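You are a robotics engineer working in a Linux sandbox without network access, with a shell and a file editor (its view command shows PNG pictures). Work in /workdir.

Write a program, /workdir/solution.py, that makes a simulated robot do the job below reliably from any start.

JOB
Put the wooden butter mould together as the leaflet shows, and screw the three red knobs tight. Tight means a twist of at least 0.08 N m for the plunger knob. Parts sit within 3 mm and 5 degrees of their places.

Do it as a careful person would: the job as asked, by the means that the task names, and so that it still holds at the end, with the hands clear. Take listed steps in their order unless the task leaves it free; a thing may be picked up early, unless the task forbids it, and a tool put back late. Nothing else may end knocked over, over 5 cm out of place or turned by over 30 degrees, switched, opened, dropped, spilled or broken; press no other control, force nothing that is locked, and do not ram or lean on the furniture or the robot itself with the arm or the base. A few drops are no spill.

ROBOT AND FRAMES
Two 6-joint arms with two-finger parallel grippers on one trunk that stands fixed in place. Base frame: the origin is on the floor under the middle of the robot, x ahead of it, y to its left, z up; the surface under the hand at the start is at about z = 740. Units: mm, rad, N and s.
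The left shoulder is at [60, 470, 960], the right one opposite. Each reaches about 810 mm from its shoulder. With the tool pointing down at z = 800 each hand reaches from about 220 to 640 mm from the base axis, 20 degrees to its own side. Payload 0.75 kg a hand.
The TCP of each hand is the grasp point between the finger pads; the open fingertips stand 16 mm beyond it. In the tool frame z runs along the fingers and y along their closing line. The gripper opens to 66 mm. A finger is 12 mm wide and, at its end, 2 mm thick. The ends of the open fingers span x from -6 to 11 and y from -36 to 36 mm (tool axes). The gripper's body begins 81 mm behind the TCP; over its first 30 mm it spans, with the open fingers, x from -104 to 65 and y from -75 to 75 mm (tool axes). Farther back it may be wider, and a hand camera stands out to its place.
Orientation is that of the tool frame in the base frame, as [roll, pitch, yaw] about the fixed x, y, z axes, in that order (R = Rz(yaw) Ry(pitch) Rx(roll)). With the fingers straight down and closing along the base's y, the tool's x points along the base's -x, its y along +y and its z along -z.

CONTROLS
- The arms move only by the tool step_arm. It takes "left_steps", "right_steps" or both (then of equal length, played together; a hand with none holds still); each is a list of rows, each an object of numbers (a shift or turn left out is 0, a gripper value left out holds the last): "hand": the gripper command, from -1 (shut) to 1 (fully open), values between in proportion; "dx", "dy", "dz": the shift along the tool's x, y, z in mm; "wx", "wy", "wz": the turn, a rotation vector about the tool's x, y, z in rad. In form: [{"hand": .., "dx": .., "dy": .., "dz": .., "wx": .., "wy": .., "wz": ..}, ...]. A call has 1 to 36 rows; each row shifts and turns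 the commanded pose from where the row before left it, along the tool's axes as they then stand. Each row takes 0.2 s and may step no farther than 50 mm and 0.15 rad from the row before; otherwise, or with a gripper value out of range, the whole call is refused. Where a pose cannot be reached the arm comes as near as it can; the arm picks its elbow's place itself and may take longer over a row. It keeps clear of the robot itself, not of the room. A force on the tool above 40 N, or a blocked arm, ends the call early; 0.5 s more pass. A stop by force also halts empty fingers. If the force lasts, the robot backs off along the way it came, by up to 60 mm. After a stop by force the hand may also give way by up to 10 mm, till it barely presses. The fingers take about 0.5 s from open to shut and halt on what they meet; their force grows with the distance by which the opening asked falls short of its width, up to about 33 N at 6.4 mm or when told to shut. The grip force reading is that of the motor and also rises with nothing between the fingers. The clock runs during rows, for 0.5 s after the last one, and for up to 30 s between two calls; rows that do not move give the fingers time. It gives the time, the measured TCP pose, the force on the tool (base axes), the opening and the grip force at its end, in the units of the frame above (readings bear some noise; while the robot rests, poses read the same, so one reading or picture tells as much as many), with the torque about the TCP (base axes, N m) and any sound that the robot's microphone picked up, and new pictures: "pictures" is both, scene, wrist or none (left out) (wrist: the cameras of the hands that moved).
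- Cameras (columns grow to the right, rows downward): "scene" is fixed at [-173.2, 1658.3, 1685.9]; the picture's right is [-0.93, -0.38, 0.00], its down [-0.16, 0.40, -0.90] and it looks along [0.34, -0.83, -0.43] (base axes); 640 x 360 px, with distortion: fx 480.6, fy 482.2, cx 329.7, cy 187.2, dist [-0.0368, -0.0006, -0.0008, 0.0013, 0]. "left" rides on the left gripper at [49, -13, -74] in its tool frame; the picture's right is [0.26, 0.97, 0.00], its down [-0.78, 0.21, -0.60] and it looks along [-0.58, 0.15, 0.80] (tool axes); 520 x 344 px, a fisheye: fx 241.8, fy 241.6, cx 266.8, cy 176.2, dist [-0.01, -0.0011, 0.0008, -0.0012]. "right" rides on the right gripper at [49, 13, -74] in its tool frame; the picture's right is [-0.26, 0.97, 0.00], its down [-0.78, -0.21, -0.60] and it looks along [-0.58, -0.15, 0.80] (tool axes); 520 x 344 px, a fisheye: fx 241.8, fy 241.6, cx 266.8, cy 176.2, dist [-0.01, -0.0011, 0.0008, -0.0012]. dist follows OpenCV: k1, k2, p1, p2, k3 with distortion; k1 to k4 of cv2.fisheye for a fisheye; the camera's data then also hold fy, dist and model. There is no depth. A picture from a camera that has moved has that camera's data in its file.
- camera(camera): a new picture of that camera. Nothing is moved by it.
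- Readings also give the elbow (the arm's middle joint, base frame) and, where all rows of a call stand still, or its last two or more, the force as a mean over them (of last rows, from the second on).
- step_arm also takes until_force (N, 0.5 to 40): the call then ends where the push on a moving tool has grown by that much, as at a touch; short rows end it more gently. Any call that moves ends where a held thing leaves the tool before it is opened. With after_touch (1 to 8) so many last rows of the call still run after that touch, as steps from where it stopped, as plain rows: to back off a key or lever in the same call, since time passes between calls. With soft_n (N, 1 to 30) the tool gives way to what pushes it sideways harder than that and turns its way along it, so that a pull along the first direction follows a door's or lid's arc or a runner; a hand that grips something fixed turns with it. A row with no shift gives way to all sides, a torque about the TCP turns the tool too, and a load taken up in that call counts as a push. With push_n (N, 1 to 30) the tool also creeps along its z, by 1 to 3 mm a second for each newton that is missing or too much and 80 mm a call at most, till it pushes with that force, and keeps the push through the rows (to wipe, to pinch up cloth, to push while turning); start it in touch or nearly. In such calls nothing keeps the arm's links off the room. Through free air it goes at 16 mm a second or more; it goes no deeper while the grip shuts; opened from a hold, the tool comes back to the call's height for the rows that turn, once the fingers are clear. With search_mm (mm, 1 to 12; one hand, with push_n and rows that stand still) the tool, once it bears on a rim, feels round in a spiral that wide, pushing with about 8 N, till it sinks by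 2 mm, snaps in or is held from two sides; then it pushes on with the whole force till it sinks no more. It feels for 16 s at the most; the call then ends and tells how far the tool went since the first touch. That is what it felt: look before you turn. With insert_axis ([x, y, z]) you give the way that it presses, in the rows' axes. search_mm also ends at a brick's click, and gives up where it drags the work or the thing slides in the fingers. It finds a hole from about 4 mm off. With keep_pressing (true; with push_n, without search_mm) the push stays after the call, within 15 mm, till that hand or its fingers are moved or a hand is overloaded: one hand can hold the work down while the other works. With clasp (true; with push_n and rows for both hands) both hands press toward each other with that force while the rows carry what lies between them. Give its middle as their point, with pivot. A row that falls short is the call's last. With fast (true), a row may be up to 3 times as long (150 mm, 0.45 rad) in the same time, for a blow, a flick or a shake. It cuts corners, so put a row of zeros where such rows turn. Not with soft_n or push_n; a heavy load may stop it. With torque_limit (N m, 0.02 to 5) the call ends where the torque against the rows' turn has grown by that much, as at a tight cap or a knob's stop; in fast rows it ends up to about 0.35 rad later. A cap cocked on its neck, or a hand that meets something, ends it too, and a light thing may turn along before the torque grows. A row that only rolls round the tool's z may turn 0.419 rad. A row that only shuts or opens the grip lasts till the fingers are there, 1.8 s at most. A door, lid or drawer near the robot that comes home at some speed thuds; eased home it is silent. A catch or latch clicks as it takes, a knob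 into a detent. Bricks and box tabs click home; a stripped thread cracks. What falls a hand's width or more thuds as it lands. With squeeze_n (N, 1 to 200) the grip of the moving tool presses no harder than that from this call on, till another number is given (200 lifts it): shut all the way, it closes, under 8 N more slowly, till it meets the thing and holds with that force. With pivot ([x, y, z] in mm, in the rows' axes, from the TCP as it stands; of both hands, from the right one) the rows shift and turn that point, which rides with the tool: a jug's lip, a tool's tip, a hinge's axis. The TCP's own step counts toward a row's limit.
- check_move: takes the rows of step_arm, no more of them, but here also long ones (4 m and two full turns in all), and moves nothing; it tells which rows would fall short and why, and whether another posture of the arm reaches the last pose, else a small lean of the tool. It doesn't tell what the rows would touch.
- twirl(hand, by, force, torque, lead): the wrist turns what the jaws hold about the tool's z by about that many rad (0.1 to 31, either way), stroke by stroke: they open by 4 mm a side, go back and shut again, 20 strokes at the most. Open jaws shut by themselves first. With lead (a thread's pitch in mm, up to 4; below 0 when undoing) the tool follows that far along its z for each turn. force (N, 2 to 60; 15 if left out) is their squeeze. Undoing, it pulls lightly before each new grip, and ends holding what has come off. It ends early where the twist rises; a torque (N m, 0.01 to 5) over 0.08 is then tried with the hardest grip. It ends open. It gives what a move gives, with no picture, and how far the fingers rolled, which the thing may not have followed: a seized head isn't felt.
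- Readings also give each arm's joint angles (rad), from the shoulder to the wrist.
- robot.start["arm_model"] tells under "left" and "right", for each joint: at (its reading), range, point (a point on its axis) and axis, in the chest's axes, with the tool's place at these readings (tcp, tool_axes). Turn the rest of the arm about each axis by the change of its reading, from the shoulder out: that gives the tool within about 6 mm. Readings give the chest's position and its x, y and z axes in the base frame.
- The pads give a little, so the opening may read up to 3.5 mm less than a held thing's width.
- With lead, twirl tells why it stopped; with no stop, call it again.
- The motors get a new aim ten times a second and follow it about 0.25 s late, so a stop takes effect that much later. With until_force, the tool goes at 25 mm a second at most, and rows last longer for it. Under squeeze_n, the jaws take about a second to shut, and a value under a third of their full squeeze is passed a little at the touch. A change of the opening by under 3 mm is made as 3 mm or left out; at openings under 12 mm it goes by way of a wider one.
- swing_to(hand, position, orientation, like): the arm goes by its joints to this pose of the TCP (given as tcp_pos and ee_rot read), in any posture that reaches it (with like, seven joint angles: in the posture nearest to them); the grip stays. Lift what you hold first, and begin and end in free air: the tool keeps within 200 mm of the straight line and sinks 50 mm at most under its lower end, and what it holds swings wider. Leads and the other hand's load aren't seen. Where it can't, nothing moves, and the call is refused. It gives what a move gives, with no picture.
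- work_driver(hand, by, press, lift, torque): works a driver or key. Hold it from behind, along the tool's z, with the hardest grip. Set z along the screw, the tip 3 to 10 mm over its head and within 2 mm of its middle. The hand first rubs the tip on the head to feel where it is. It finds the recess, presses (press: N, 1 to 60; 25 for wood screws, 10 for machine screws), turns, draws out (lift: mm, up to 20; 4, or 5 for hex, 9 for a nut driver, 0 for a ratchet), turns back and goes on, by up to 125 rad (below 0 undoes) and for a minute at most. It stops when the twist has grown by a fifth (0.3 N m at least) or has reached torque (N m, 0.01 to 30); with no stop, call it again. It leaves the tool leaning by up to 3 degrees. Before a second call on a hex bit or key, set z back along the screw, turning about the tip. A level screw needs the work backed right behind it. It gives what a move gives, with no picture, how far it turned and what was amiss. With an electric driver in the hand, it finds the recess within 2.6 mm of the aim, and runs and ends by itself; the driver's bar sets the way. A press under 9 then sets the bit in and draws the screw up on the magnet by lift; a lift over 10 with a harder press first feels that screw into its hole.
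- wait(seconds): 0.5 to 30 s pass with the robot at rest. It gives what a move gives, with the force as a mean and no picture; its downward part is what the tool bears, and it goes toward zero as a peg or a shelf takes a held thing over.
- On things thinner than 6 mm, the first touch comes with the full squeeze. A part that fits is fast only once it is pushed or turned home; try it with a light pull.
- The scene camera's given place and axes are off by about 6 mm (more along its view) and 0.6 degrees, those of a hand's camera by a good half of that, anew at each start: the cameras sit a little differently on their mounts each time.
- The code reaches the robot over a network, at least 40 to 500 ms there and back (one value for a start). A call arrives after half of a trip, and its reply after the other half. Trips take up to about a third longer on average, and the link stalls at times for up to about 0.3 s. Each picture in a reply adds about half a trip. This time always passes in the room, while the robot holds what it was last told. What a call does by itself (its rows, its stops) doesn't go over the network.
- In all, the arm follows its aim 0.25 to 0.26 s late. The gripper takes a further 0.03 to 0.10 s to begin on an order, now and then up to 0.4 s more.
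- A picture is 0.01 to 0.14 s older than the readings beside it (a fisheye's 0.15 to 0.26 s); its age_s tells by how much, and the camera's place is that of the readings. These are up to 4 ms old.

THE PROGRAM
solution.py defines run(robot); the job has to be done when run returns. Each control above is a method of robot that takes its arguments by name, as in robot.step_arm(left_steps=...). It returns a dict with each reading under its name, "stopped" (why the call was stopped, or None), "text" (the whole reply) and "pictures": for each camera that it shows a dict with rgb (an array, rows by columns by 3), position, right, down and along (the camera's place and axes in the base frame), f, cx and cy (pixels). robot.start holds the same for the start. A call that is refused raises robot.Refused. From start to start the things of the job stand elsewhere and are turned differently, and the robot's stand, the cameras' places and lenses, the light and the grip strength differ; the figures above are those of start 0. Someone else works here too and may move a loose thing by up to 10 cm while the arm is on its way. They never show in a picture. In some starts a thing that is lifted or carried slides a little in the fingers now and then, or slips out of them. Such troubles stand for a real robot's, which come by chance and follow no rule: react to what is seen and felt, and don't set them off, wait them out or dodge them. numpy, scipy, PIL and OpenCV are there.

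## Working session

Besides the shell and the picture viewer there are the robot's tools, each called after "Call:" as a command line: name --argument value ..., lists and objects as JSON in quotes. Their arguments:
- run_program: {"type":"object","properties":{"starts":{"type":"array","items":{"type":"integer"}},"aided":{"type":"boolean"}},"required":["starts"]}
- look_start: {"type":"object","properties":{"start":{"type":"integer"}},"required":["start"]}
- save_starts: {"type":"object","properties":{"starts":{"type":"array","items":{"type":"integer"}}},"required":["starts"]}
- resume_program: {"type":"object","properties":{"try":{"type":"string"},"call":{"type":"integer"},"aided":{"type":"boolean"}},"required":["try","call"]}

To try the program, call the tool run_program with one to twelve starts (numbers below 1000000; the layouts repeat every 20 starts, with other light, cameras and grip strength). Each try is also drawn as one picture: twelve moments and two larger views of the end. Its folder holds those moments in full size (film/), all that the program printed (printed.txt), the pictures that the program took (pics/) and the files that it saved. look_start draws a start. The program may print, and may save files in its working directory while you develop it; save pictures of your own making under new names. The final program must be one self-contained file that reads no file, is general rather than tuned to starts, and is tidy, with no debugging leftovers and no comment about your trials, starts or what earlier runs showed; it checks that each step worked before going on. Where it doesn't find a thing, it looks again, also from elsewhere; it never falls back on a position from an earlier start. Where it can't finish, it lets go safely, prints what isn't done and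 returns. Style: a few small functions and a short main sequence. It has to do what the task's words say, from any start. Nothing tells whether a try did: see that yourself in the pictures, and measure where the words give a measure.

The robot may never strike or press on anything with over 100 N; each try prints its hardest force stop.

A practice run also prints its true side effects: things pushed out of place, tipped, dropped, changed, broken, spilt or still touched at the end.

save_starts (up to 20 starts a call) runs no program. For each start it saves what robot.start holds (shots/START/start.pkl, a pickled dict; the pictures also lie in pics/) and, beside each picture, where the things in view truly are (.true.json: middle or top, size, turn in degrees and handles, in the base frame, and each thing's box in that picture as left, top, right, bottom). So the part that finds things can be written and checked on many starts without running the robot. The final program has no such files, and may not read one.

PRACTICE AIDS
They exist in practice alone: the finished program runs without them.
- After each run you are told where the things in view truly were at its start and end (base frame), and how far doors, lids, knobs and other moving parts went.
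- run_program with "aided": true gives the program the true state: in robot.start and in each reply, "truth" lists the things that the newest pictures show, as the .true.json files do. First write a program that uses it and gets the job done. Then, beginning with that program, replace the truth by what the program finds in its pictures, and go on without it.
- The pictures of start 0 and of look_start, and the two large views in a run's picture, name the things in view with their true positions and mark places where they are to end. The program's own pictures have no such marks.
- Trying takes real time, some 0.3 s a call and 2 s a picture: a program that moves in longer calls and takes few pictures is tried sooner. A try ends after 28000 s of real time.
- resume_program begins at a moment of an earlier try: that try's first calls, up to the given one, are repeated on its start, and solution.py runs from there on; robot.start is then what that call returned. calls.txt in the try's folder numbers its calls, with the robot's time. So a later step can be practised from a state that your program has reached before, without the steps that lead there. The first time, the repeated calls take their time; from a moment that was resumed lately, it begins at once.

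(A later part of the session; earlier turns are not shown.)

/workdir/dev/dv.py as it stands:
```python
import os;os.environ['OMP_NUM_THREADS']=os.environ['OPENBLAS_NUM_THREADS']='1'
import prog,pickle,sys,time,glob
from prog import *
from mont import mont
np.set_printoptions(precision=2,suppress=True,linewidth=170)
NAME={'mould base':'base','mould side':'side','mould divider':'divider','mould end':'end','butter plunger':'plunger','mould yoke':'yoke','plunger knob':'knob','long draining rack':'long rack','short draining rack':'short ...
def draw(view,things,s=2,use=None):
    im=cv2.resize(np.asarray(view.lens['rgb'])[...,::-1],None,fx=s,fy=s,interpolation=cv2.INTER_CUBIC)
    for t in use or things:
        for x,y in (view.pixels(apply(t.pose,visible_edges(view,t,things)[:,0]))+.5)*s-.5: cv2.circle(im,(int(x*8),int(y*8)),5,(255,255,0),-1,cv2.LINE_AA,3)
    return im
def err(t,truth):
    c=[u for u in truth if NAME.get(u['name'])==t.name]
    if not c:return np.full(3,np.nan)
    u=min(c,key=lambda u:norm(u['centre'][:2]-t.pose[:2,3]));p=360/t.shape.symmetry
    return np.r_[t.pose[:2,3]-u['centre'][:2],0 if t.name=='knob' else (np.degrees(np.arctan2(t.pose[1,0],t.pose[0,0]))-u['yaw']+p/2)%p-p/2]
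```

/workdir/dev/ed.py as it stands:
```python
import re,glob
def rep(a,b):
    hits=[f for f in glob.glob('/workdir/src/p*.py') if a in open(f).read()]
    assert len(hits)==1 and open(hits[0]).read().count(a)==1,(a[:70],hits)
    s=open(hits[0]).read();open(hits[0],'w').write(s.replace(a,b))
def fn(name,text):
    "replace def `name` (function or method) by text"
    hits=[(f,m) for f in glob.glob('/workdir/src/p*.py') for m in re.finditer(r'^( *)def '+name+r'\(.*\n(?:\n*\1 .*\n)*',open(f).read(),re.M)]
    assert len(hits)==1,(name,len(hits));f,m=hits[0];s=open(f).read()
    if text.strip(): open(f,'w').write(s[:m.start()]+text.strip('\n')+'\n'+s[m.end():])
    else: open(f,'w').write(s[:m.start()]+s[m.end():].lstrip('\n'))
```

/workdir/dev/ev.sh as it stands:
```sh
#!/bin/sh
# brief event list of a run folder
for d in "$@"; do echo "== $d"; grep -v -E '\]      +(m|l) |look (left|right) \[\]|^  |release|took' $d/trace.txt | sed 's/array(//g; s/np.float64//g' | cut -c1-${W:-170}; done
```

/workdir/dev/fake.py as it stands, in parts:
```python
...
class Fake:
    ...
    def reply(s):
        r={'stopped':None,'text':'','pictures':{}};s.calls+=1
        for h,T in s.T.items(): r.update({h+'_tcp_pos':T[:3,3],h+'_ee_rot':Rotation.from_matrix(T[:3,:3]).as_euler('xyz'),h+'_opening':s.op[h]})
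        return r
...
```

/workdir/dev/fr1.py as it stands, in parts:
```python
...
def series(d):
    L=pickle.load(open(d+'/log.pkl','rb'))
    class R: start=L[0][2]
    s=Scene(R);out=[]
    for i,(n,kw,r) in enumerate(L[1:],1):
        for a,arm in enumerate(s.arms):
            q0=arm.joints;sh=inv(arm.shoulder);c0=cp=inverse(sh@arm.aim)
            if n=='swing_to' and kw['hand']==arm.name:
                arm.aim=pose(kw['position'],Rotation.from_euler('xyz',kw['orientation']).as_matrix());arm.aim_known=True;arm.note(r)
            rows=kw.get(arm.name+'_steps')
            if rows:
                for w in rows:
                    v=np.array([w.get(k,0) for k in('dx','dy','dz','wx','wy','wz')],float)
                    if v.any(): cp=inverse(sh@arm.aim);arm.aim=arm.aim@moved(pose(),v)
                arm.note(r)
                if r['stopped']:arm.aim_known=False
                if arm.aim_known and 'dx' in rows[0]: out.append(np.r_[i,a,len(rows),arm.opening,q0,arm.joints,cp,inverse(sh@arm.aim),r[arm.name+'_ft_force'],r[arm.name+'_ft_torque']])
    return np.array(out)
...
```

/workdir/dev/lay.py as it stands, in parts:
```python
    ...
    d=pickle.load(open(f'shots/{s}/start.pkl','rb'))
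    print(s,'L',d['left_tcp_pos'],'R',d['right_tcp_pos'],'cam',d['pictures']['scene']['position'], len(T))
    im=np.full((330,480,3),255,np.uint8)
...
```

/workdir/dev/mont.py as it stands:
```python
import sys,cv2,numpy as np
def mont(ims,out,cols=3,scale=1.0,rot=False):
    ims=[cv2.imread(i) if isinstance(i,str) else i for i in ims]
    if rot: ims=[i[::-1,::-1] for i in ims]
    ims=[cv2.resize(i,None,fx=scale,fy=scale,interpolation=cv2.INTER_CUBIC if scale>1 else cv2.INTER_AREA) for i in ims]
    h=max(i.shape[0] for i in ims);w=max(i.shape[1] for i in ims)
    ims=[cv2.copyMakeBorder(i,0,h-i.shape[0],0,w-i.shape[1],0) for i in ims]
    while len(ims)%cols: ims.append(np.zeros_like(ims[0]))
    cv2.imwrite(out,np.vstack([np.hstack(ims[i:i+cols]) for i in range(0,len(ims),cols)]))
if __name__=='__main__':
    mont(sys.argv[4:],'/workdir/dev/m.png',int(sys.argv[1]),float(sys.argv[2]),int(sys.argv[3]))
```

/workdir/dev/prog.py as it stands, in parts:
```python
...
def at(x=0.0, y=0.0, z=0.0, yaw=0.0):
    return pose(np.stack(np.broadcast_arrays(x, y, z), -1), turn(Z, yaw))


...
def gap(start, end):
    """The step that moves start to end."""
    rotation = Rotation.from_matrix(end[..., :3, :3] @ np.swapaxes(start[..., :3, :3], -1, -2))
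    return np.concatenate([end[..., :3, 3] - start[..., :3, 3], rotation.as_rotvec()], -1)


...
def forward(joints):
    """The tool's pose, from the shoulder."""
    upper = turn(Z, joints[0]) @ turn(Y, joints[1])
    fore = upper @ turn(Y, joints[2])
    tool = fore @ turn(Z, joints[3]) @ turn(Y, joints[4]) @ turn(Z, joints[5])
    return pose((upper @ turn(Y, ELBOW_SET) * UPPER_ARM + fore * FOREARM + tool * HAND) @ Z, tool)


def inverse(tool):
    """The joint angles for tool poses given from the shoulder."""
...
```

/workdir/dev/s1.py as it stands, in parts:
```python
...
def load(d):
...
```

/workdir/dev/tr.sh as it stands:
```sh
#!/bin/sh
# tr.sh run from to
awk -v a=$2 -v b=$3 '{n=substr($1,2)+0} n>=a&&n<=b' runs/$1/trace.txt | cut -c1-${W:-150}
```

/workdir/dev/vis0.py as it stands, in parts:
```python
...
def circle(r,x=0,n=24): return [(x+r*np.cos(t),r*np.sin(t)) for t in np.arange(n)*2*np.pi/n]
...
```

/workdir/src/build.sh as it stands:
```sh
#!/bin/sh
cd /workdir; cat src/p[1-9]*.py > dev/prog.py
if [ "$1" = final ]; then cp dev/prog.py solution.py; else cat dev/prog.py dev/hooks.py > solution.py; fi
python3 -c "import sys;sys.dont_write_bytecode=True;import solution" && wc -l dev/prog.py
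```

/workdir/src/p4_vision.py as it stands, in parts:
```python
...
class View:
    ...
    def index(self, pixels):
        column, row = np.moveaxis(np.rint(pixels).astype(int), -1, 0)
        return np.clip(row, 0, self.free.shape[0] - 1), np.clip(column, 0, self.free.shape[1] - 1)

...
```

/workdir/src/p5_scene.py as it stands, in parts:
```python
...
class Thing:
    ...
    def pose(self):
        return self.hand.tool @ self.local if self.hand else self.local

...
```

View /workdir/dev/m.png

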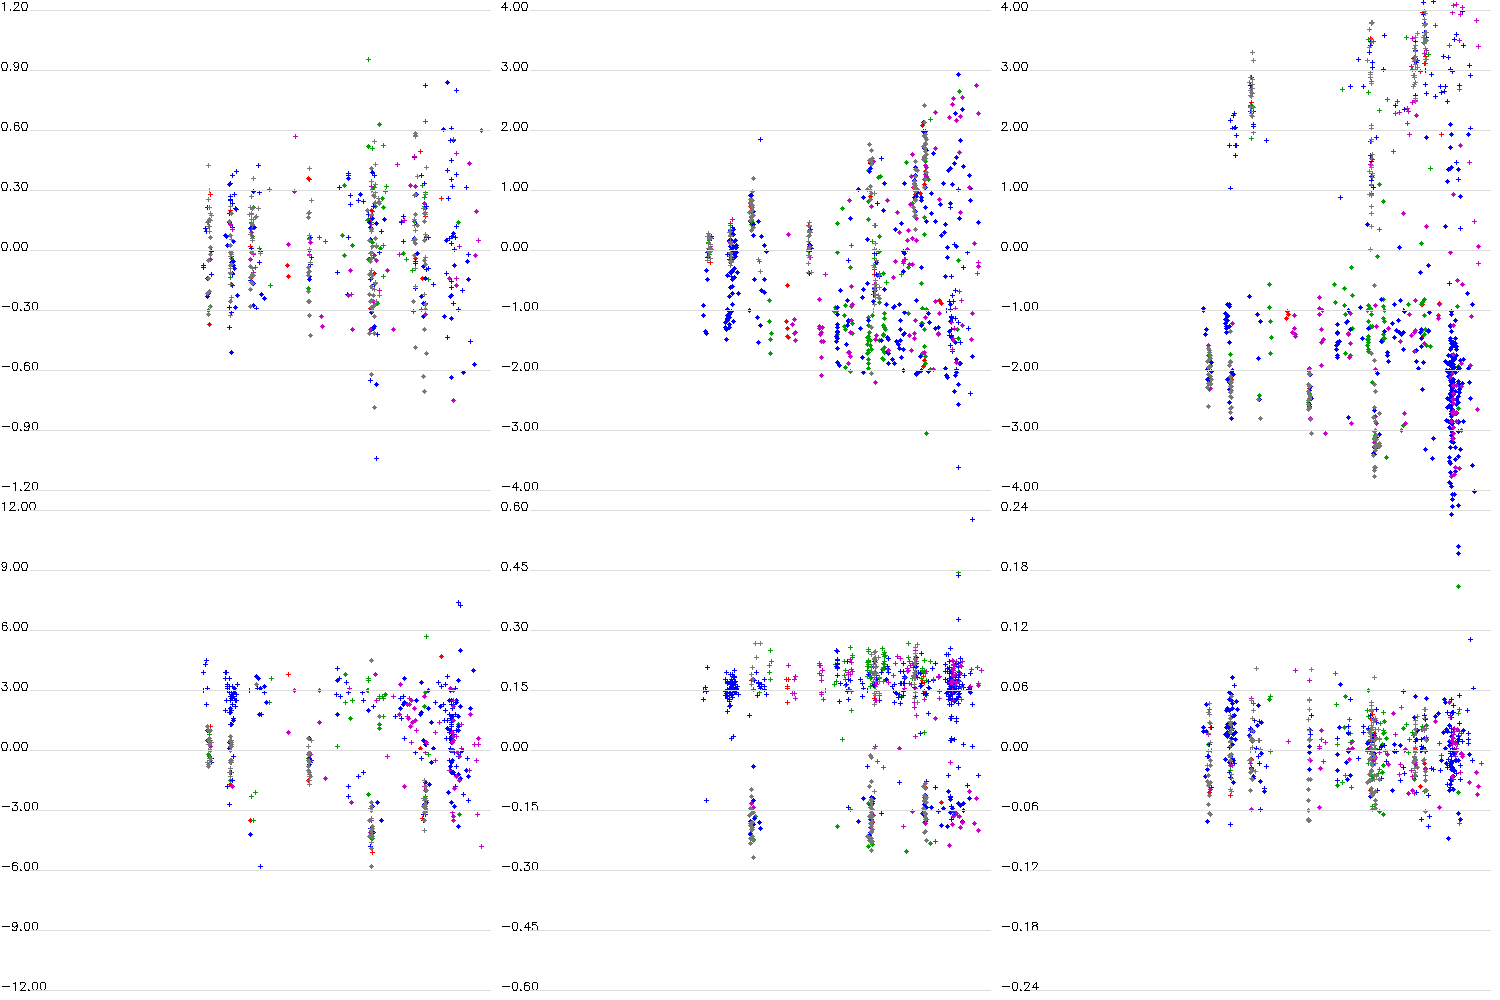

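```bash
cd /workdir; python3 - <<'E'
import pickle
S={}
for d in (0,4,13):
  for n,k,r in pickle.load(open(f'runs/012_start{d}/log.pkl','rb')):
    for t in r.get('truth') or []:
        if t.get('tilt')==0: S.setdefault((t['name'],tuple(t.get('size',()))),{}).setdefault(tuple(t['foot_top_z']),[]).append(1)
for k,v in S.items():print(k,{a:len(b) for a,b in v.items() if len(b)>3})
E
python3 dev/mont.py 2 0.9 0 runs/012_start4/ov_0288.jpg runs/012_start4/ov_0555.jpg runs/012_start13/ov_0314.jpg $(ls runs/012_start0/ov_037*.jpg | head -1); dev/tr.sh 012_start13 275 314; dev/tr.sh 012_start0 366 396
```

```text
('mould base', (280.0, 130.0, 23.0)) {(740.0, 763.0): 2541}
('mould side', (230.0, 12.0, 56.0)) {(748.0, 804.0): 743, (756.0, 813.0): 12, (756.0, 812.0): 4092, (762.0, 818.0): 4}
('mould divider', (106.0, 12.0, 49.0)) {(748.0, 797.0): 1088, (763.0, 812.0): 3710, (782.0, 831.0): 4, (784.0, 833.0): 4}
('mould end', (106.0, 12.0, 81.0)) {(748.0, 829.0): 1527, (763.0, 844.0): 2726, (778.0, 859.0): 4}
('butter plunger', (48.0, 48.0, 89.0)) {(740.0, 829.0): 5593, (823.0, 912.0): 4, (851.0, 941.0): 4, (845.0, 934.0): 5, (834.0, 923.0): 5, (818.0, 908.0): 4, (840.0, 930.0): 4, (841.0, 931.0): 6, (849.0, 939.0): 7, (844.0, 934.0): 9, (740.0, 830.0): 4, (848.0, 938.0): 6, (825.0, 915.0): 5, (839.0, 929.0): 8, (811.0, 901.0): 4, (763.0, 852.0): 718, (846.0, 935.0): 5, (843.0, 933.0): 4, (847.0, 937.0): 4}
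('mould yoke', (230.0, 44.0, 12.0)) {(740.0, 752.0): 2539}
('plunger knob', (32.0, 32.0, 26.0)) {(740.0, 766.0): 7233}
('short draining rack', (134.0, 170.0, 20.0)) {(740.0, 760.0): 2397}
('long draining rack', (260.0, 80.0, 20.0)) {(740.0, 760.0): 1337}
('leaflet', (420.0, 193.0, 265.0)) {(740.0, 1005.0): 374}
[276 t468]   took 14.5 [-0.55 -0.   -0.1  -0.   -0.19  0.  ]
[279 t476]   look left []
[279 t476]      m plunger True [0.66 0.63 1.02] [ 1.13  0.08 -0.99  0.22  0.57 -0.38]
[279 t476]      m base True [0.58 0.96 1.77] [-1.81  0.79  0.    0.   -0.    0.07]
[279 t476]      m side True [0.71 0.91 3.14] [ 1.25 -0.17  0.   -0.   -0.   -0.19]
[279 t476]      m side True [0.66 0.56 2.47] [ 1.04  0.    0.    0.    0.   -0.06]
[279 t476]      m divider True [0.73 0.64 5.72] [ 1.08 -1.18  0.    0.    0.    0.49]
[279 t476]      m divider True [0.63 0.77 1.79] [ 0.7  -0.55  0.   -0.   -0.    0.19]
[279 t476]      m end True [0.7  0.99 5.59] [ 0.81 -1.6  -0.   -0.    0.    0.57]
[279 t476]      m end True [0.72 0.93 0.14] [-0.01 -0.3   0.    0.    0.   -0.14]
[280 t478]        l [ -1.38   0.61 101.7    0.17   0.05  -0.2 ] F [-3.9, 9.4, -2.2] lead [ -6.  -2. -16.   1.   6.  -6.]
[281 t479]        l [ -1.45   0.56 100.22   0.39   0.12  -0.25] F [-1.2, 5.4, 0.3] lead [ -3.  -4. -11.   0.  -4.  -7.]
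[282 t480]        l [-1.02 -0.72 99.9   0.16  0.05 -0.04] F [-1.0, 3.8, 0.8] lead [  0.  -6.  -3.  -0. -13.  -5.]
[283 t481]        l [ 0.28 -2.08 97.57 -0.3  -0.21  0.08] F [1.0, -2.7, 2.4] lead [ 2. -7. -2. -2. -7. -1.]
[284 t482]        l [ 1.    0.14 95.26 -0.22 -0.06  0.06] F [0.7, -3.0, 3.2] lead [-0. -5. -6. -1. -1. -3.]
[285 t483]        l [ 1.09 -0.33 94.16 -0.27 -0.07  0.04] F [0.9, -1.6, 2.6] lead [-3. -2. -7.  0.  3. -5.]
[286 t484]        l [-0.1   0.3  91.29  0.08  0.11  0.04] F [-1.9, 4.1, -0.4] lead [-4. -4. -8.  1.  3. -5.]
[287 t484]        l [ 0.16 -0.31 89.19  0.08  0.11  0.03] F [1.1, -1.2, 2.9] lead [ -4.  -4.   2.   3. -10.  -6.]
[288 t486]        l [ 0.14 -0.01 87.5   0.08  0.12  0.01] F [0.7, -2.1, 3.2] lead [ -5.  -6.   6.   4. -14.  -7.]
[289 t486]        l [-0.49  0.52 82.66  0.06 -0.23 -0.05] F [1.3, -2.1, 3.0] lead [-2. -6. -3. -0. -3. -3.]
[290 t487]        l [-0.36 -1.06 79.63 -0.18 -0.23 -0.14] F [0.8, -2.0, 2.8] lead [ 1. -3. -2. -3. -4. -2.]
[291 t488]        l [-0.12 -0.52 77.88 -0.18  0.13  0.14] F [0.4, 0.1, 3.0] lead [-1. -2. -2.  0. -2. -2.]
[292 t489]        l [ 0.39 -0.6  76.4  -0.14  0.02  0.12] F [0.8, -2.2, 2.8] lead [-2. -2. -0.  2. -2. -1.]
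[293 t490]        l [-0.07  0.73 73.52 -0.04  0.07  0.1 ] F [-0.2, -2.0, 3.2] lead [-3. -1. -5.  3.  2. -1.]
[294 t491]        l [ 0.16  0.48 68.31 -0.15  0.05  0.1 ] F [0.6, -0.2, 3.1] lead [ -5.   2. -10.   6.   6.  -2.]
[295 t492]        l [-0.03  1.15 62.87  0.35  0.23 -0.19] F [0.2, -0.8, 2.3] lead [-6. -1. -7.  7. -1. -8.]
[296 t493]        l [ 0.5  -1.04 62.11  0.07 -0.28 -0.21] F [1.2, -1.9, 3.1] lead [-4. -3. -0.  1. -6. -6.]
[297 t494]        l [-0.29 -0.8  59.09 -0.07 -0.25 -0.03] F [1.9, -2.8, 2.5] lead [-0. -3. -3. -2.  1. -2.]
[298 t495]        l [-0.08 -0.14 55.14 -0.06  0.13 -0.05] F [0.8, -2.0, 3.6] lead [-1. -2. -1.  0. -3. -5.]
[299 t496]        l [-0.38  0.01 49.86 -0.01  0.17 -0.1 ] F [0.4, -1.8, 3.3] lead [-2. -3. -1.  3. -3. -9.]
[300 t497]        l [ 0.05  0.38 44.69 -0.    0.07  0.26] F [0.7, -0.4, 2.6] lead [-3. -3. -2.  5. -2. -6.]
[301 t498]        l [ 0.5  -0.02 40.32  0.03 -0.03  0.17] F [1.6, -1.2, 3.9] lead [-4. -2.  0.  4. -5. -3.]
[302 t499]        l [-0.26  0.62 35.36  0.16 -0.08 -0.04] F [2.9, -1.4, 2.6] lead [-3. -2. -0.  1. -7. -1.]
[303 t500]        l [-0.28 -0.82 29.53 -0.04  0.   -0.2 ] F [0.7, -0.9, 3.0] lead [-1. -5.  1.  1. -5. -4.]
[304 t501]        l [-0.27  0.13 25.14  0.01  0.04 -0.24] F [0.1, -1.8, 3.3] lead [-1. -3.  1.  2. -7. -8.]
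[305 t502]        l [ 0.17  0.91 20.67  0.02 -0.06  0.13] F [1.0, -1.5, 3.3] lead [-2. -0. -2.  1. -7. -6.]
[306 t503]        l [ 0.33  0.69 18.38  0.02 -0.05  0.11] F [2.2, -1.3, 2.9] lead [-3.  1. -5. -0. -5. -4.]
[307 t504]        l [-0.02 -0.17 13.    0.08 -0.07  0.08] F [1.3, -1.1, 2.8] lead [-1. -1. -3. -3. -5. -0.]
[308 t505]        l [-0.14 -0.67  8.28 -0.16 -0.07  0.08] F [1.1, -1.9, 3.5] lead [-1.  0. -4. -2. -2.  2.]
[309 t506]        l [-0.86 -0.41  3.87 -0.21  0.06  0.05] F [1.6, -1.6, 2.8] lead [ 0.  3. -8.  1.  0.  2.]
[310 t507]        l [-0.92  1.37  0.13  0.29  0.23 -0.06] F [-3.5, 7.7, 1.3] lead [-0.  0. -9.  2. -1. -1.]
[310 t507] release plunger
[314 t512]   look left []
[314 t512]      m base True [0.66 0.98 1.86] [-0.39  1.17 -0.   -0.   -0.   -0.55]
[314 t512]      m side True [0.72 0.99 3.62] [ 0.14 -0.83  0.    0.    0.    0.72]
[314 t512]      m side True [0.68 0.8  1.22] [ 0.25  0.05  0.   -0.   -0.    0.33]
[314 t512]      m divider True [0.71 0.92 2.23] [ 0.39 -0.96  0.    0.    0.    0.18]
[314 t512]      m divider True [0.7  0.97 0.97] [-0.19 -0.52  0.   -0.    0.    0.22]
[314 t512]      m end True [0.66 0.99 2.11] [-0.49 -0.38  0.    0.   -0.    0.51]
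[314 t512]      m end True [0.69 0.96 0.18] [ 0.15  0.22  0.   -0.   -0.    0.04]
[314 t512]      m plunger False [0.66 0.48 1.93] [ 0.  0.  0. -0.  0. -0.]
[314 t512]      m base True [0.66 0.97 1.17] [ 0.02  0.28  0.    0.    0.   -0.09]
[314 t512]      m side True [0.72 0.99 0.24] [ 0.03 -0.4  -0.   -0.    0.    0.11]
[314 t512]      m side True [0.68 0.8  0.27] [-0.04 -0.24  0.    0.    0.    0.09]
[314 t512]      m divider True [0.71 0.92 0.05] [ 0.02 -0.24  0.    0.   -0.    0.12]
[314 t512]      m divider True [0.7  0.97 0.09] [-0.08 -0.2   0.   -0.   -0.    0.14]
[314 t512]      m end True [0.66 0.99 0.86] [-0.23 -0.22  0.    0.    0.    0.12]
[314 t512]      m end True [0.69 0.95 0.07] [ 0.11 -0.06 -0.    0.   -0.    0.09]
[314 t512]      m plunger False [0.65 0.48 1.2 ] [ 0. -0.  0.  0.  0. -0.]
[314 t512] Traceback (most recent call last):
[314 t512] cpu 52.904811795
[368 t652]   took 14.6 [-2.13  0.   -0.31  0.   -0.25  0.  ]
[371 t658]   look left []
[371 t658]      m plunger True [0.68 0.67 1.3 ] [-0.14  0.6  -0.74 -0.02  0.57  0.87]
[371 t658]      m base True [0.71 0.7  0.68] [-0.2  -0.14  0.    0.    0.    0.15]
[371 t658]      m side True [0.71 0.98 0.71] [-0.66 -0.38  0.   -0.    0.   -0.1 ]
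[371 t658]      m side True [0.75 0.97 0.86] [ 0.1   0.55  0.   -0.   -0.   -0.32]
[371 t658]      m divider True [0.74 0.98 0.56] [-0.14  0.53 -0.   -0.   -0.   -0.44]
[371 t658]      m divider True [0.72 0.96 0.6 ] [0.09 0.55 0.   0.   0.   0.11]
[371 t658]      m end True [0.71 0.9  0.83] [-1.05 -0.24  0.    0.   -0.   -0.27]
[372 t661]        l [  1.54   0.37 106.35  -0.05  -0.19  -0.38] F [-1.7, 5.0, 0.7] lead [ -4.  -6. -13.  -1.  -3.  -9.]
[373 t662]        l [  0.44  -1.57 106.5   -0.44   0.03   0.05] F [1.2, -3.9, 2.5] lead [-5. -6. -8.  2. -2. -9.]
[374 t662]        l [ -0.81  -0.47 103.78  -0.1    0.16   0.04] F [2.2, -2.8, 2.4] lead [ -5.  -5. -11.   5.   2.  -8.]
[375 t663]        l [ -0.82  -0.36 100.46  -0.03   0.1    0.09] F [2.4, -3.4, 2.6] lead [ -4.  -5. -16.   7.   6.  -6.]
[376 t664]        l [ 0.03  1.41 92.87  0.38 -0.16  0.15] F [-3.4, 8.7, -0.8] lead [ -3.  -5. -23.   1.   9.  -2.]
[377 t665]        l [-0.82 -0.33 91.62 -0.02 -0.06  0.17] F [1.5, -4.6, 2.4] lead [ -1.  -3. -24.  -1.   9.   3.]
[378 t666]        l [-0.41 -0.71 89.92  0.08 -0.06 -0.12] F [-2.2, 5.5, 0.0] lead [ 1. -8. -5. -2. -6.  4.]
[379 t667]        l [ 0.88 -1.42 89.25 -0.22 -0.2  -0.3 ] F [0.9, -2.7, 3.5] lead [  1. -11.   4.  -3.  -8.  -1.]
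[379 t667] wiggle 2
[381 t673]        l [ 1.89 -0.46 82.37 -0.05  0.04  0.12] F [2.0, -4.8, 2.2] lead [ -5. -21.   8.   1. -11.  -7.]
[382 t674]        l [-0.41 -0.05 77.55  0.19  0.17  0.14] F [3.0, -7.4, 0.6] lead [ -5. -27.  11.   2. -11.  -4.]
[383 t674]        l [-0.54  0.41 72.35  0.19  0.16  0.2 ] F [2.8, -5.9, 3.0] lead [ -5. -30.  15.   3. -17.   0.]
[384 t675]        l [-1.    2.24 60.65  0.36  0.16  0.04] F [3.6, -9.3, 0.7] lead [ -4. -29.  -7.   3.  -2.  -0.]
[385 t676]        l [ 0.07 -0.15 60.64 -0.1  -0.21 -0.39] F [1.1, -2.0, -0.3] lead [ -4. -25.  -9.   1.  -2.  -6.]
[386 t677]        l [ 0.96 -1.19 60.85 -0.42 -0.33  0.06] F [2.3, -6.9, 2.0] lead [ -3. -19. -14.  -1.   6.  -5.]
[387 t678]        l [-1.4   0.52 60.27  0.07  0.2   0.05] F [-4.9, 11.0, -2.0] lead [ -3. -16. -14.   1.   1.  -3.]
[387 t678] wiggle 3
[389 t684]        l [-1.21  0.27 60.97  0.03  0.21  0.44] F [-0.5, 2.5, 0.5] lead [  1. -15.  -8.   1.  -1.  -0.]
[390 t685]        l [ 0.69 -0.46 59.27 -0.21 -0.1  -0.05] F [-0.7, 1.4, 0.7] lead [  0. -13. -11.   1.   4.  -2.]
[391 t686]        l [ 0.73 -0.77 58.18 -0.33 -0.11 -0.03] F [1.1, -3.4, 2.5] lead [-1. -7. -9.  2.  2. -3.]
[392 t686]        l [ 0.75 -1.   58.3  -0.44 -0.12 -0.07] F [0.1, -0.4, 2.4] lead [ -2.  -2. -13.   4.   9.  -7.]
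[392 t686] wiggle 4
[394 t692]        l [ 0.08  0.47 46.13  0.31  0.03  0.12] F [3.5, -8.4, 2.6] lead [  1. -26.   0.  -1.  -5.  -5.]
[395 t693]        l [-1.44  2.04 35.99  0.19  0.29  0.26] F [3.7, -10.6, 0.6] lead [  1. -24. -20.   2.   9.  -2.]
[396 t694]        l [-0.39  1.62 36.19  0.08  0.17  0.17] F [-4.4, 9.9, -1.7] lead [ -1. -16. -27.   4.   6.  -0.]
```

View /workdir/dev/m.png

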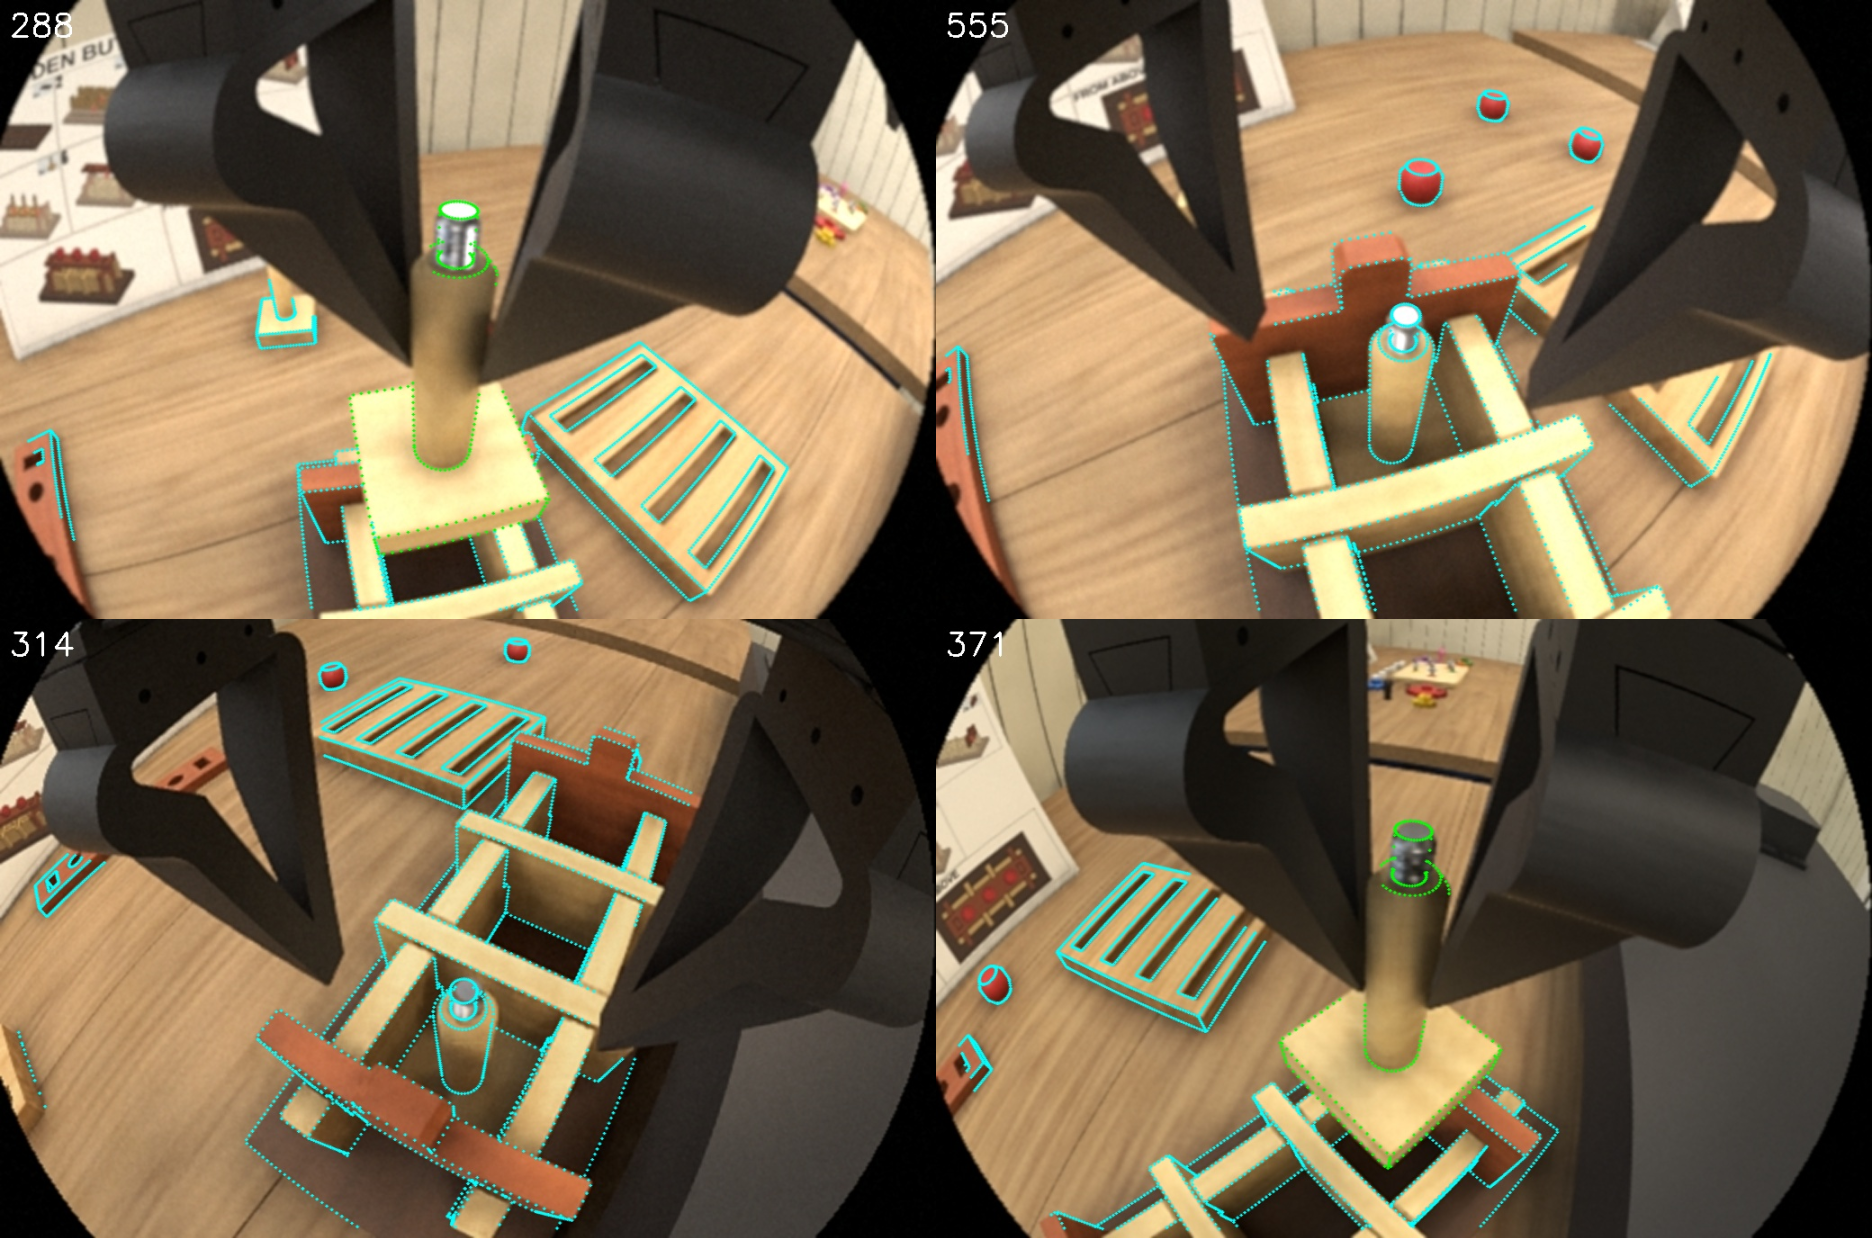

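```bash
cd /workdir; for s in 13 4 0; do awk '/take \(/{n=$4} /\] wiggle/{print n, p} {p=$0}' runs/012_start$s/trace.txt | sed 's/lead.*//; s/  */ /g' | awk '{fz=$NF+0; if ($1!~/plunger/ || fz>4.5) print}'; done | cut -c1-100 | head -50; dev/ev.sh runs/012_start0 | grep -v wiggle | tail -42 | cut -c1-130
```

```text
('divider', [173 t311] l [-0.96 -0.91 44.91 -0.37 0.17 0.09] F [-1.8, -2.3, 3.6] 
('divider', [180 t322] l [ 0.86 0.88 26.2 0.25 -0.27 -0.15] F [-0.8, -0.4, 3.9] 
('divider', [184 t330] l [-0.44 1.27 19.28 0.12 0.11 -0.06] F [-2.1, -0.7, 7.8] 
('end', [212 t373] l [ 0.87 1.48 31.67 0.39 0.03 -0.04] F [-5.1, -15.5, -2.0] 
('end', [218 t383] l [-0.47 -0.41 17.28 -0.02 0.01 -0.03] F [0.6, -1.0, 0.9] 
('end', [252 t432] l [ 0.9 0.42 25.56 0.26 -0.2 0.09] F [-2.2, -4.4, 13.3] 
('side', [75 t147] l [-0.18 -1.07 7.04 -0.2 -0.03 -0.15] F [-3.3, 3.7, 11.2] 
('side', [79 t154] l [-0.46 -0.77 3.9 -0.11 -0.17 -0. ] F [-6.1, 7.0, 9.8] 
('side', [83 t160] l [ 0.17 -1.12 3.25 -0.4 -0.14 0.02] F [-7.9, 10.2, 13.6] 
('divider', [150 t249] l [ 1.24 1.96 20.69 0.44 -0.12 0.13] F [4.4, 7.0, 6.0] 
('divider', [156 t258] l [ 0.91 2.26 9.67 0.47 -0.39 0.09] F [1.2, 0.4, 1.4] 
('divider', [159 t264] l [-0.36 0.39 1.98 -0.15 0.12 0.04] F [-8.4, -10.1, 1.7] 
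('divider', [193 t304] l [ 0.5 1.05 20.39 0.33 -0.16 0.12] F [2.6, 5.7, 8.2] 
('end', [226 t344] l [ 0.23 0.01 23.09 0.01 -0.28 0.29] F [-2.4, -3.0, 2.0] 
('end', [231 t351] l [ 0.57 0.14 9.51 0.23 -0.13 -0.09] F [3.3, 5.0, 1.6] 
('divider', [227 t454] l [ 3.45 6.14 45.45 1.31 -0.48 -0.26] F [-0.1, 2.0, 3.3] 
('divider', [273 t515] l [ 0.99 1.68 37.6 0.48 -0.37 0. ] F [5.0, 8.9, 0.0] 
('end', [342 t605] l [-0.81 -0.99 15.05 0.08 0.14 0. ] F [-4.9, -7.5, -2.1] 
('end', [346 t612] l [ 0.41 1.38 14.31 0.24 -0.19 -0.03] F [3.6, 7.4, 2.1] 
('end', [353 t622] l [ 0.43 -0.35 2.69 -0. -0.05 -0.25] F [0.9, 0.4, 0.4] 
('plunger', [995 t1558] l [-2.21 5.03 49.15 -0.7 -0.2 0.15] F [-4.1, 9.4, 6.4] 
('plunger', [999 t1566] l [-2.29 6.86 48.3 -0.27 -0.34 0.65] F [-2.0, 3.7, 18.1] 
('plunger', [1598 t2427] l [ 0.6 -1.32 48.07 -0.09 -0.24 0.05] F [1.0, -1.1, 5.8] 
[291 t537]   sits divider True [ 1.08 -0.11 -0.11 -0.43 -0.22  0.32] [ 0.91  0.57 -0.11 -0.02 -0.49  0.32]
[291 t537] take ('end', 'right', [ 542.8 , -204.24,  748.  ]), 'tilt', 0, 'goal', [ 267.31, -117.2 ,  762.  ]))
[321 t576]   sits end True [  1.04   0.33   0.16  -0.07   0.25 179.71] [-0.14  0.62  0.16 -0.04 -0.16 -0.3 ]
[321 t576] take ('end', 'right', [ 583.47, -204.64,  748.  ]), 'tilt', 10, 'goal', [357.66,  45.95, 762.  ]))
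[358 t633]   sits end True [   0.77    0.83   -0.19    0.25   -0.26 -179.96] [ 0.01  0.73 -0.19  0.06 -0.22  0.05]
[358 t633] take ('plunger', 'left', [265.6, 269.6, 740. ]), 'tilt', 10, 'goal', [282.57, -90.32, 762.  ]))
[430 t750] PRINT Trying again: the plunger does not go in.
[446 t770] take ('plunger', 'left', [261.69, 208.57, 740.  ]), 'tilt', 10, 'goal', [282.59, -89.69, 762.  ]))
[524 t885] PRINT Trying again: the plunger does not go in.
[540 t905] take ('plunger', 'left', [260.82, 208.73, 740.  ]), 'tilt', 10, 'goal', [282.14, -89.81, 762.  ]))
[610 t1013] PRINT Trying again: the plunger does not go in.
[629 t1036] take ('plunger', 'left', [260.44, 208.23, 740.  ]), 'tilt', 10, 'goal', [281.67, -90.9 , 762.  ]))
[715 t1159] PRINT Trying again: the plunger does not go in.
[731 t1179] take ('plunger', 'left', [319.95, 210.27, 740.  ]), 'tilt', 10, 'goal', [281.53, -91.52, 762.  ]))
[795 t1283] PRINT Trying again: the plunger does not go in.
[811 t1302] take ('plunger', 'left', [261.52, 209.04, 740.  ]), 'tilt', 10, 'goal', [281.91, -91.85, 762.  ]))
[885 t1414] PRINT Trying again: the plunger does not go in.
[902 t1434] take ('plunger', 'left', [260.93, 209.46, 740.  ]), 'tilt', 10, 'goal', [281.21, -91.8 , 762.  ]))
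[1003 t1573] PRINT Trying again: the plunger does not go in.
[1024 t1598] take ('plunger', 'left', [260.32, 208.95, 740.  ]), 'tilt', 10, 'goal', [281.77, -90.96, 762.  ]))
[1090 t1703] PRINT Trying again: the plunger does not go in.
[1106 t1723] take ('plunger', 'left', [263.25, 207.03, 740.  ]), 'tilt', 10, 'goal', [281.73, -90.98, 762.  ]))
[1187 t1843] PRINT Trying again: the plunger does not go in.
[1205 t1864] take ('plunger', 'left', [261.16, 210.09, 740.  ]), 'tilt', 10, 'goal', [280.96, -88.76, 762.  ]))
[1267 t1941]   sits plunger True [ -7.24   0.74   1.27   0.6    0.08 -90.02] [ 0.3   0.45  1.27  0.5   0.22 -0.01]
[1267 t1941] take ('plunger', 'left', [746.08, 395.28, 740.  ]), 'tilt', 30, 'goal', [470., 180., 740.]))
[1289 t1978] take ('plunger', 'left', [471.93, 179.32, 740.  ]), 'tilt', 0, 'goal', [344.02,  23.05, 762.  ]))
[1355 t2087] PRINT Trying again: the plunger does not go in.
[1368 t2104] take ('plunger', 'left', [443.72, 148.22, 740.  ]), 'tilt', 0, 'goal', [342.53,  19.03, 762.  ]))
[1430 t2176]   sits plunger True [  -5.01   -0.11   -0.1     0.7    -0.04 -179.36] [ 2.11  0.14 -0.1   0.38 -0.24  0.65]
[1430 t2176] take ('plunger', 'left', [777.71, 230.99, 740.  ]), 'tilt', 60, 'goal', [470., 180., 740.]))
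[1456 t2217] take ('plunger', 'left', [469.39, 180.03, 740.  ]), 'tilt', 0, 'goal', [312.25, -35.34, 762.  ]))
[1541 t2346] PRINT Trying again: the plunger does not go in.
[1558 t2368] take ('plunger', 'left', [381.93, 178.39, 740.  ]), 'tilt', 0, 'goal', [308.78, -38.62, 762.  ]))
[1616 t2452]   sits plunger True [-1.49 -0.32 -0.22  0.61 -0.19 -0.2 ] [ 0.24 -1.35 -0.22  0.46  0.44 -0.2 ]
[1616 t2452] take ('knob', 'right', [654.95, -79.84, 740.  ]), 'tilt', 40, 'goal', [440., -60., 740.]))
[1639 t2495] take ('yoke', 'left', [637.27,  93.05, 740.  ]), 'tilt', 30, 'goal', [649.27,  81.05, 740.  ]))
[1654 t2522] take ('yoke', 'left', [648.71,  81.18, 740.  ]), 'tilt', 35, 'goal', [648.71,  57.18, 740.  ]))
[1670 t2543] Traceback (most recent call last):
<run_path>.Unfinished: no hand can take the yoke

[1670 t2543] cpu 164.230827613
```

```bash
cd /workdir/dev; cat > fr3.py <<'E'
from dv import *
D=pickle.load(open('fr.pkl','rb'));im=np.full((800,1200,3),255,np.uint8);R=[]
for d,A in list(D.items())[:4]:
  for p,r in zip(A,A[1:]):
    if r[2]==1 and r[0]==p[0]+1 and r[30]<5 and p[30]<5:
      q0,q,cp,cm=r[4:28].reshape(4,6);pd=q0-p[4:10];st=gap(forward(cp),forward(cm))
      R.append(np.r_[norm(st[:3]),norm(st[3:])*1e3,pd*1e3,(cm-cp)*np.sign(pd)*1e3,(q-q0)*np.sign(pd)*1e3])
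R=np.array(R)
for j in range(6):
  o=np.array([j%3*400+200,j//3*400+200]);cv2.line(im,o+(-190,190),o+(190,-190),(200,200,200));cv2.line(im,o-(190,0),o+(190,0),(200,200,200));cv2.line(im,o-(0,190),o+(0,190),(200,200,200))
  s=[30,12,8,15,10,15][j]
  for r in R[abs(R[:,2+j])>1]: cv2.circle(im,(o+np.clip([r[8+j]*s,-r[14+j]*s],-198,198)).astype(int),1,(0,0,255) if r[0]>3.5 else (255,0,0),-1)
  cv2.putText(im,'j%d half=%.0f mrad'%(j+1,200/s),o-(190,180),0,.5,(0,0,0))
  for lo,hi in((0,3),(3,7)):
    k=(abs(R[:,2+j])>1)&(R[:,8+j]>1.5)&(R[:,0]>lo)&(R[:,0]<hi);print(j,lo,k.sum(),(R[k,14+j]-R[k,8+j]).mean().round(2),(R[k,14+j]-R[k,8+j]).std().round(2))
cv2.imwrite('m.png',im)
E
python3 fr3.py 2>/dev/null
```

```text
0 0 12 -0.47 1.2
0 3 21 0.42 2.04
1 0 225 -1.53 4.9
1 3 207 -1.04 6.27
2 0 239 0.47 7.74
2 3 225 -2.47 14.43
3 0 50 0.85 3.4
3 3 37 0.31 4.51
4 0 372 -0.04 6.75
4 3 303 -1.54 8.36
5 0 71 0.94 4.05
5 3 51 0.64 5.22
```

View /workdir/dev/m.png

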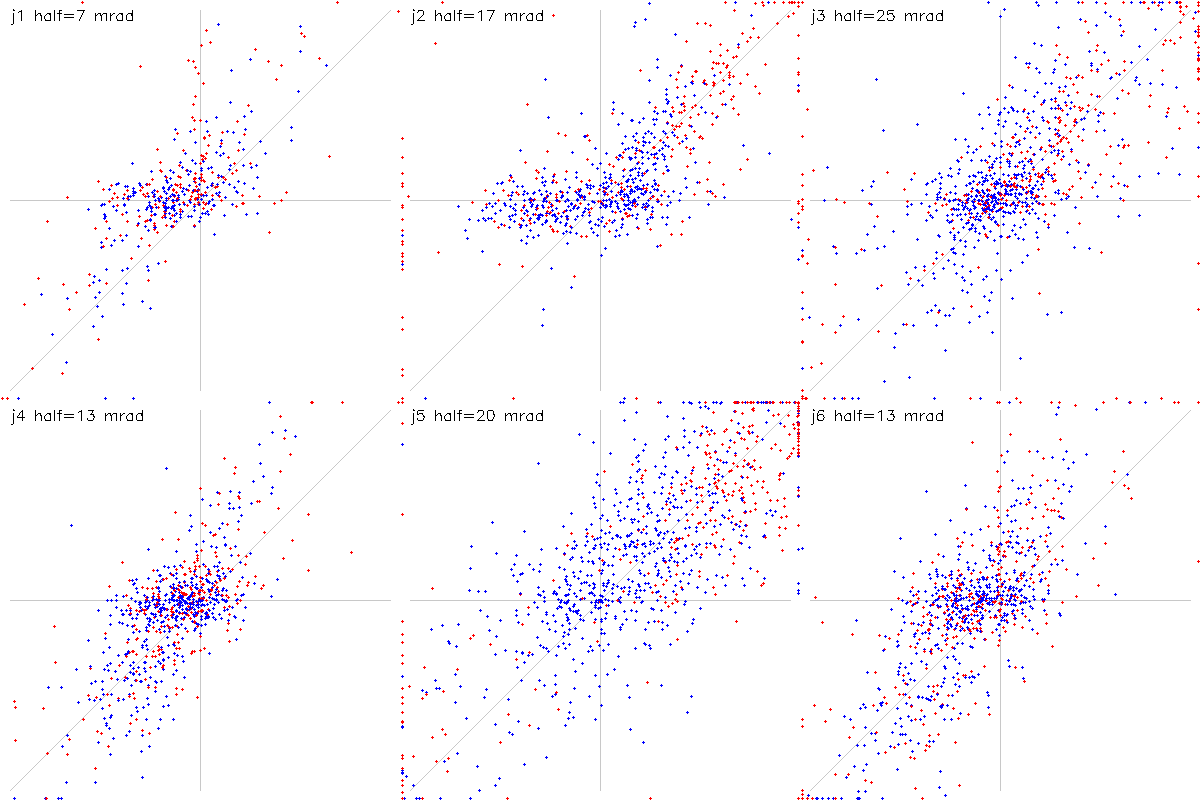

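```bash
cd /workdir/dev; cat > fr4.py <<'E'
from dv import *
L=pickle.load(open('../runs/012_start0/log.pkl','rb'));G=[];Q=[];I=[];C=[]
for i,(n,kw,r) in enumerate(L):
    if 'left_steps' in kw:
        T=at(-60,-470,-960)@pose(r['left_tcp_pos'],Rotation.from_euler('xyz',r['left_ee_rot']).as_matrix());q=np.delete(r['left_joint angles'],2)
        qq=inverse(T);G.append(np.r_[qq,q]);I.append(i)
        if r['pictures']:
            p=r['pictures']['left'];C.append(gap(pose(),inv(at(60,470,960)@T)@pose(p['position'],np.transpose([p[k] for k in('right','down','along')]))))
G=np.array(G);print(G[5]);S=np.sign((G[:,:6]*G[:,6:]).sum(0));print(S);q=G[:,6:]*S;d=G[:,:6]-q;print(np.median(d,0),d.std(0)*1e3);q+=np.median(d,0)
E=np.array([gap(forward(a),forward(b)) for a,b in zip(q,G[:,:6])])*[1,1,1,1e3,1e3,1e3];print(E.mean(0),E.std(0));print('cam',np.std(C,0)*[1,1,1,1e3,1e3,1e3])
for k,i in enumerate(I):
    if 384<=i<=392:print(i,((q[k]-q[I.index(384)])*1e3).round(),((G[k,:6]-q[I.index(384)])*1e3).round(1),E[k])
print(p['position'],p['right'])
E
python3 fr4.py
```

```text
[-0.9   0.16  1.77  0.    1.2  -1.89  0.9   0.16  1.77 -0.    1.2   1.89]
[-1.  1.  1. -1.  1. -1.]
[ 0. -0.  0. -0. -0. -0.] [0.67 1.18 2.02 1.08 1.57 1.23]
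[-0.01 -0.   -0.01  0.02  0.05 -0.05] [0.33 0.26 0.38 1.12 0.96 1.05]
cam [0.14 0.16 0.15 0.88 0.77 0.68]
384 [0. 0. 0. 0. 0. 0.] [ 0.4 -0.7  0.2 -1.8 -0.1  0.9] [-0.07 -0.05  0.35 -1.15  1.28 -0.28]
385 [  0.   0.   2.   0. -11.   7.] [-0.3  0.2 -0.4 -0.3 -9.8  8.3] [-0.12 -0.36  0.66 -1.02 -0.31 -1.62]
386 [  0.   0.   2.   0. -16.   2.] [  0.   -1.8   3.3   0.5 -18.    1.3] [ 0.21 -0.15  0.69 -2.11 -1.31  0.7 ]
387 [ 0.  0.  0. -5. -6.  2.] [-0.2  1.3 -1.6 -4.5 -4.5  0.8] [-0.02  0.01 -0.25  1.17  0.11  0.94]
388 [ -3.   1. -10.  -1.  -2.   5.] [ -3.    2.1 -12.   -2.5  -1.4   6. ] [-0.19 -0.34 -0.03 -0.72  1.13 -0.86]
389 [ 0.  1. -5. -5. -4. -5.] [-0.3  1.2 -3.7 -3.6 -3.4 -6.5] [-0.07  0.42 -0.55  2.32 -0.27  1.08]
390 [  2.   1.   2.  -3. -14.   5.] [  1.3   2.1   0.9  -2.2 -14.2   4.5] [-0.19 -0.31 -0.25  0.01 -0.7  -0.26]
391 [  2.   1.   5.  -3. -19.   5.] [  1.4   1.7   5.4  -3.  -20.3   4.8] [-0.31 -0.23 -0.52 -0.14  0.02 -0.36]
392 [  2.   1.   5.  -3. -21.   5.] [  1.6   0.2   8.2  -4.  -23.3   6.2] [-0.46  0.04 -0.49 -0.29  0.74 -1.39]
[559.4 204.  822.2] [ 0.07  0.99 -0.09]
```

```bash
cd /workdir/src; PYTHONPATH=../dev python3 - <<'E'
from ed import *
fn('note','''
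    def note(self, reply):
        self.joints = np.delete(reply[self.name + "_joint angles"], 2) * (-1, 1, 1, -1, 1, -1)
        self.reading = self.shoulder @ forward(self.joints)
        self.opening, self.bearing = reply[self.name + "_opening"], reply[self.name + "_ft_force"][2]
        return reply
''')
E
./build.sh; cd ../dev; python3 fr1.py ../runs/012_start{7,13,0,4} ../runs/010_start{0,2,3,4,5,6,8,10,11,12} >/dev/null; cat >> fr3.py <<'E'
# structure function of the lead of the easy joints
for j in (3,5):
  for lag in (1,2,3,5,8):
    v=[]
    for d,A in list(D.items())[:4]:
      l=A[:,22+j]-A[:,10+j];k=(A[lag:,0]==A[:-lag,0]+lag)&(A[lag:,2]==1)&(A[:-lag,2]==1)&(A[lag:,30]<5);v+=list((l[lag:]-l[:-lag])[k])
    print(j,lag,round(np.std(v)*1e3,2),end='; ')
print()
for lo,hi in((0,1.8),(1.8,2.3),(2.3,3),(3,7)):
    k=(R[:,0]>lo)&(R[:,0]<hi);print(lo,k.sum(),[(R[k&(R[:,2+j]!=0),14+j]-R[k&(R[:,2+j]!=0),8+j]).std().round(1) for j in range(6)])
E
python3 fr3.py 2>/dev/null | tail -5
```

```text
1321 dev/prog.py
3 1 3.52; 3 2 4.99; 3 3 5.33; 3 5 4.73; 3 8 4.49; 5 1 4.3; 5 2 6.12; 5 3 6.69; 5 5 6.26; 5 8 5.51; 
0 6 [np.float64(0.0), np.float64(7.6), np.float64(5.6), np.float64(0.9), np.float64(4.4), np.float64(1.0)]
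1.8 418 [np.float64(1.4), np.float64(4.1), np.float64(6.6), np.float64(3.2), np.float64(5.8), np.float64(4.2)]
2.3 322 [np.float64(1.8), np.float64(5.3), np.float64(8.9), np.float64(3.5), np.float64(7.4), np.float64(4.5)]
3 413 [np.float64(1.9), np.float64(8.4), np.float64(16.2), np.float64(3.7), np.float64(9.5), np.float64(4.8)]
```

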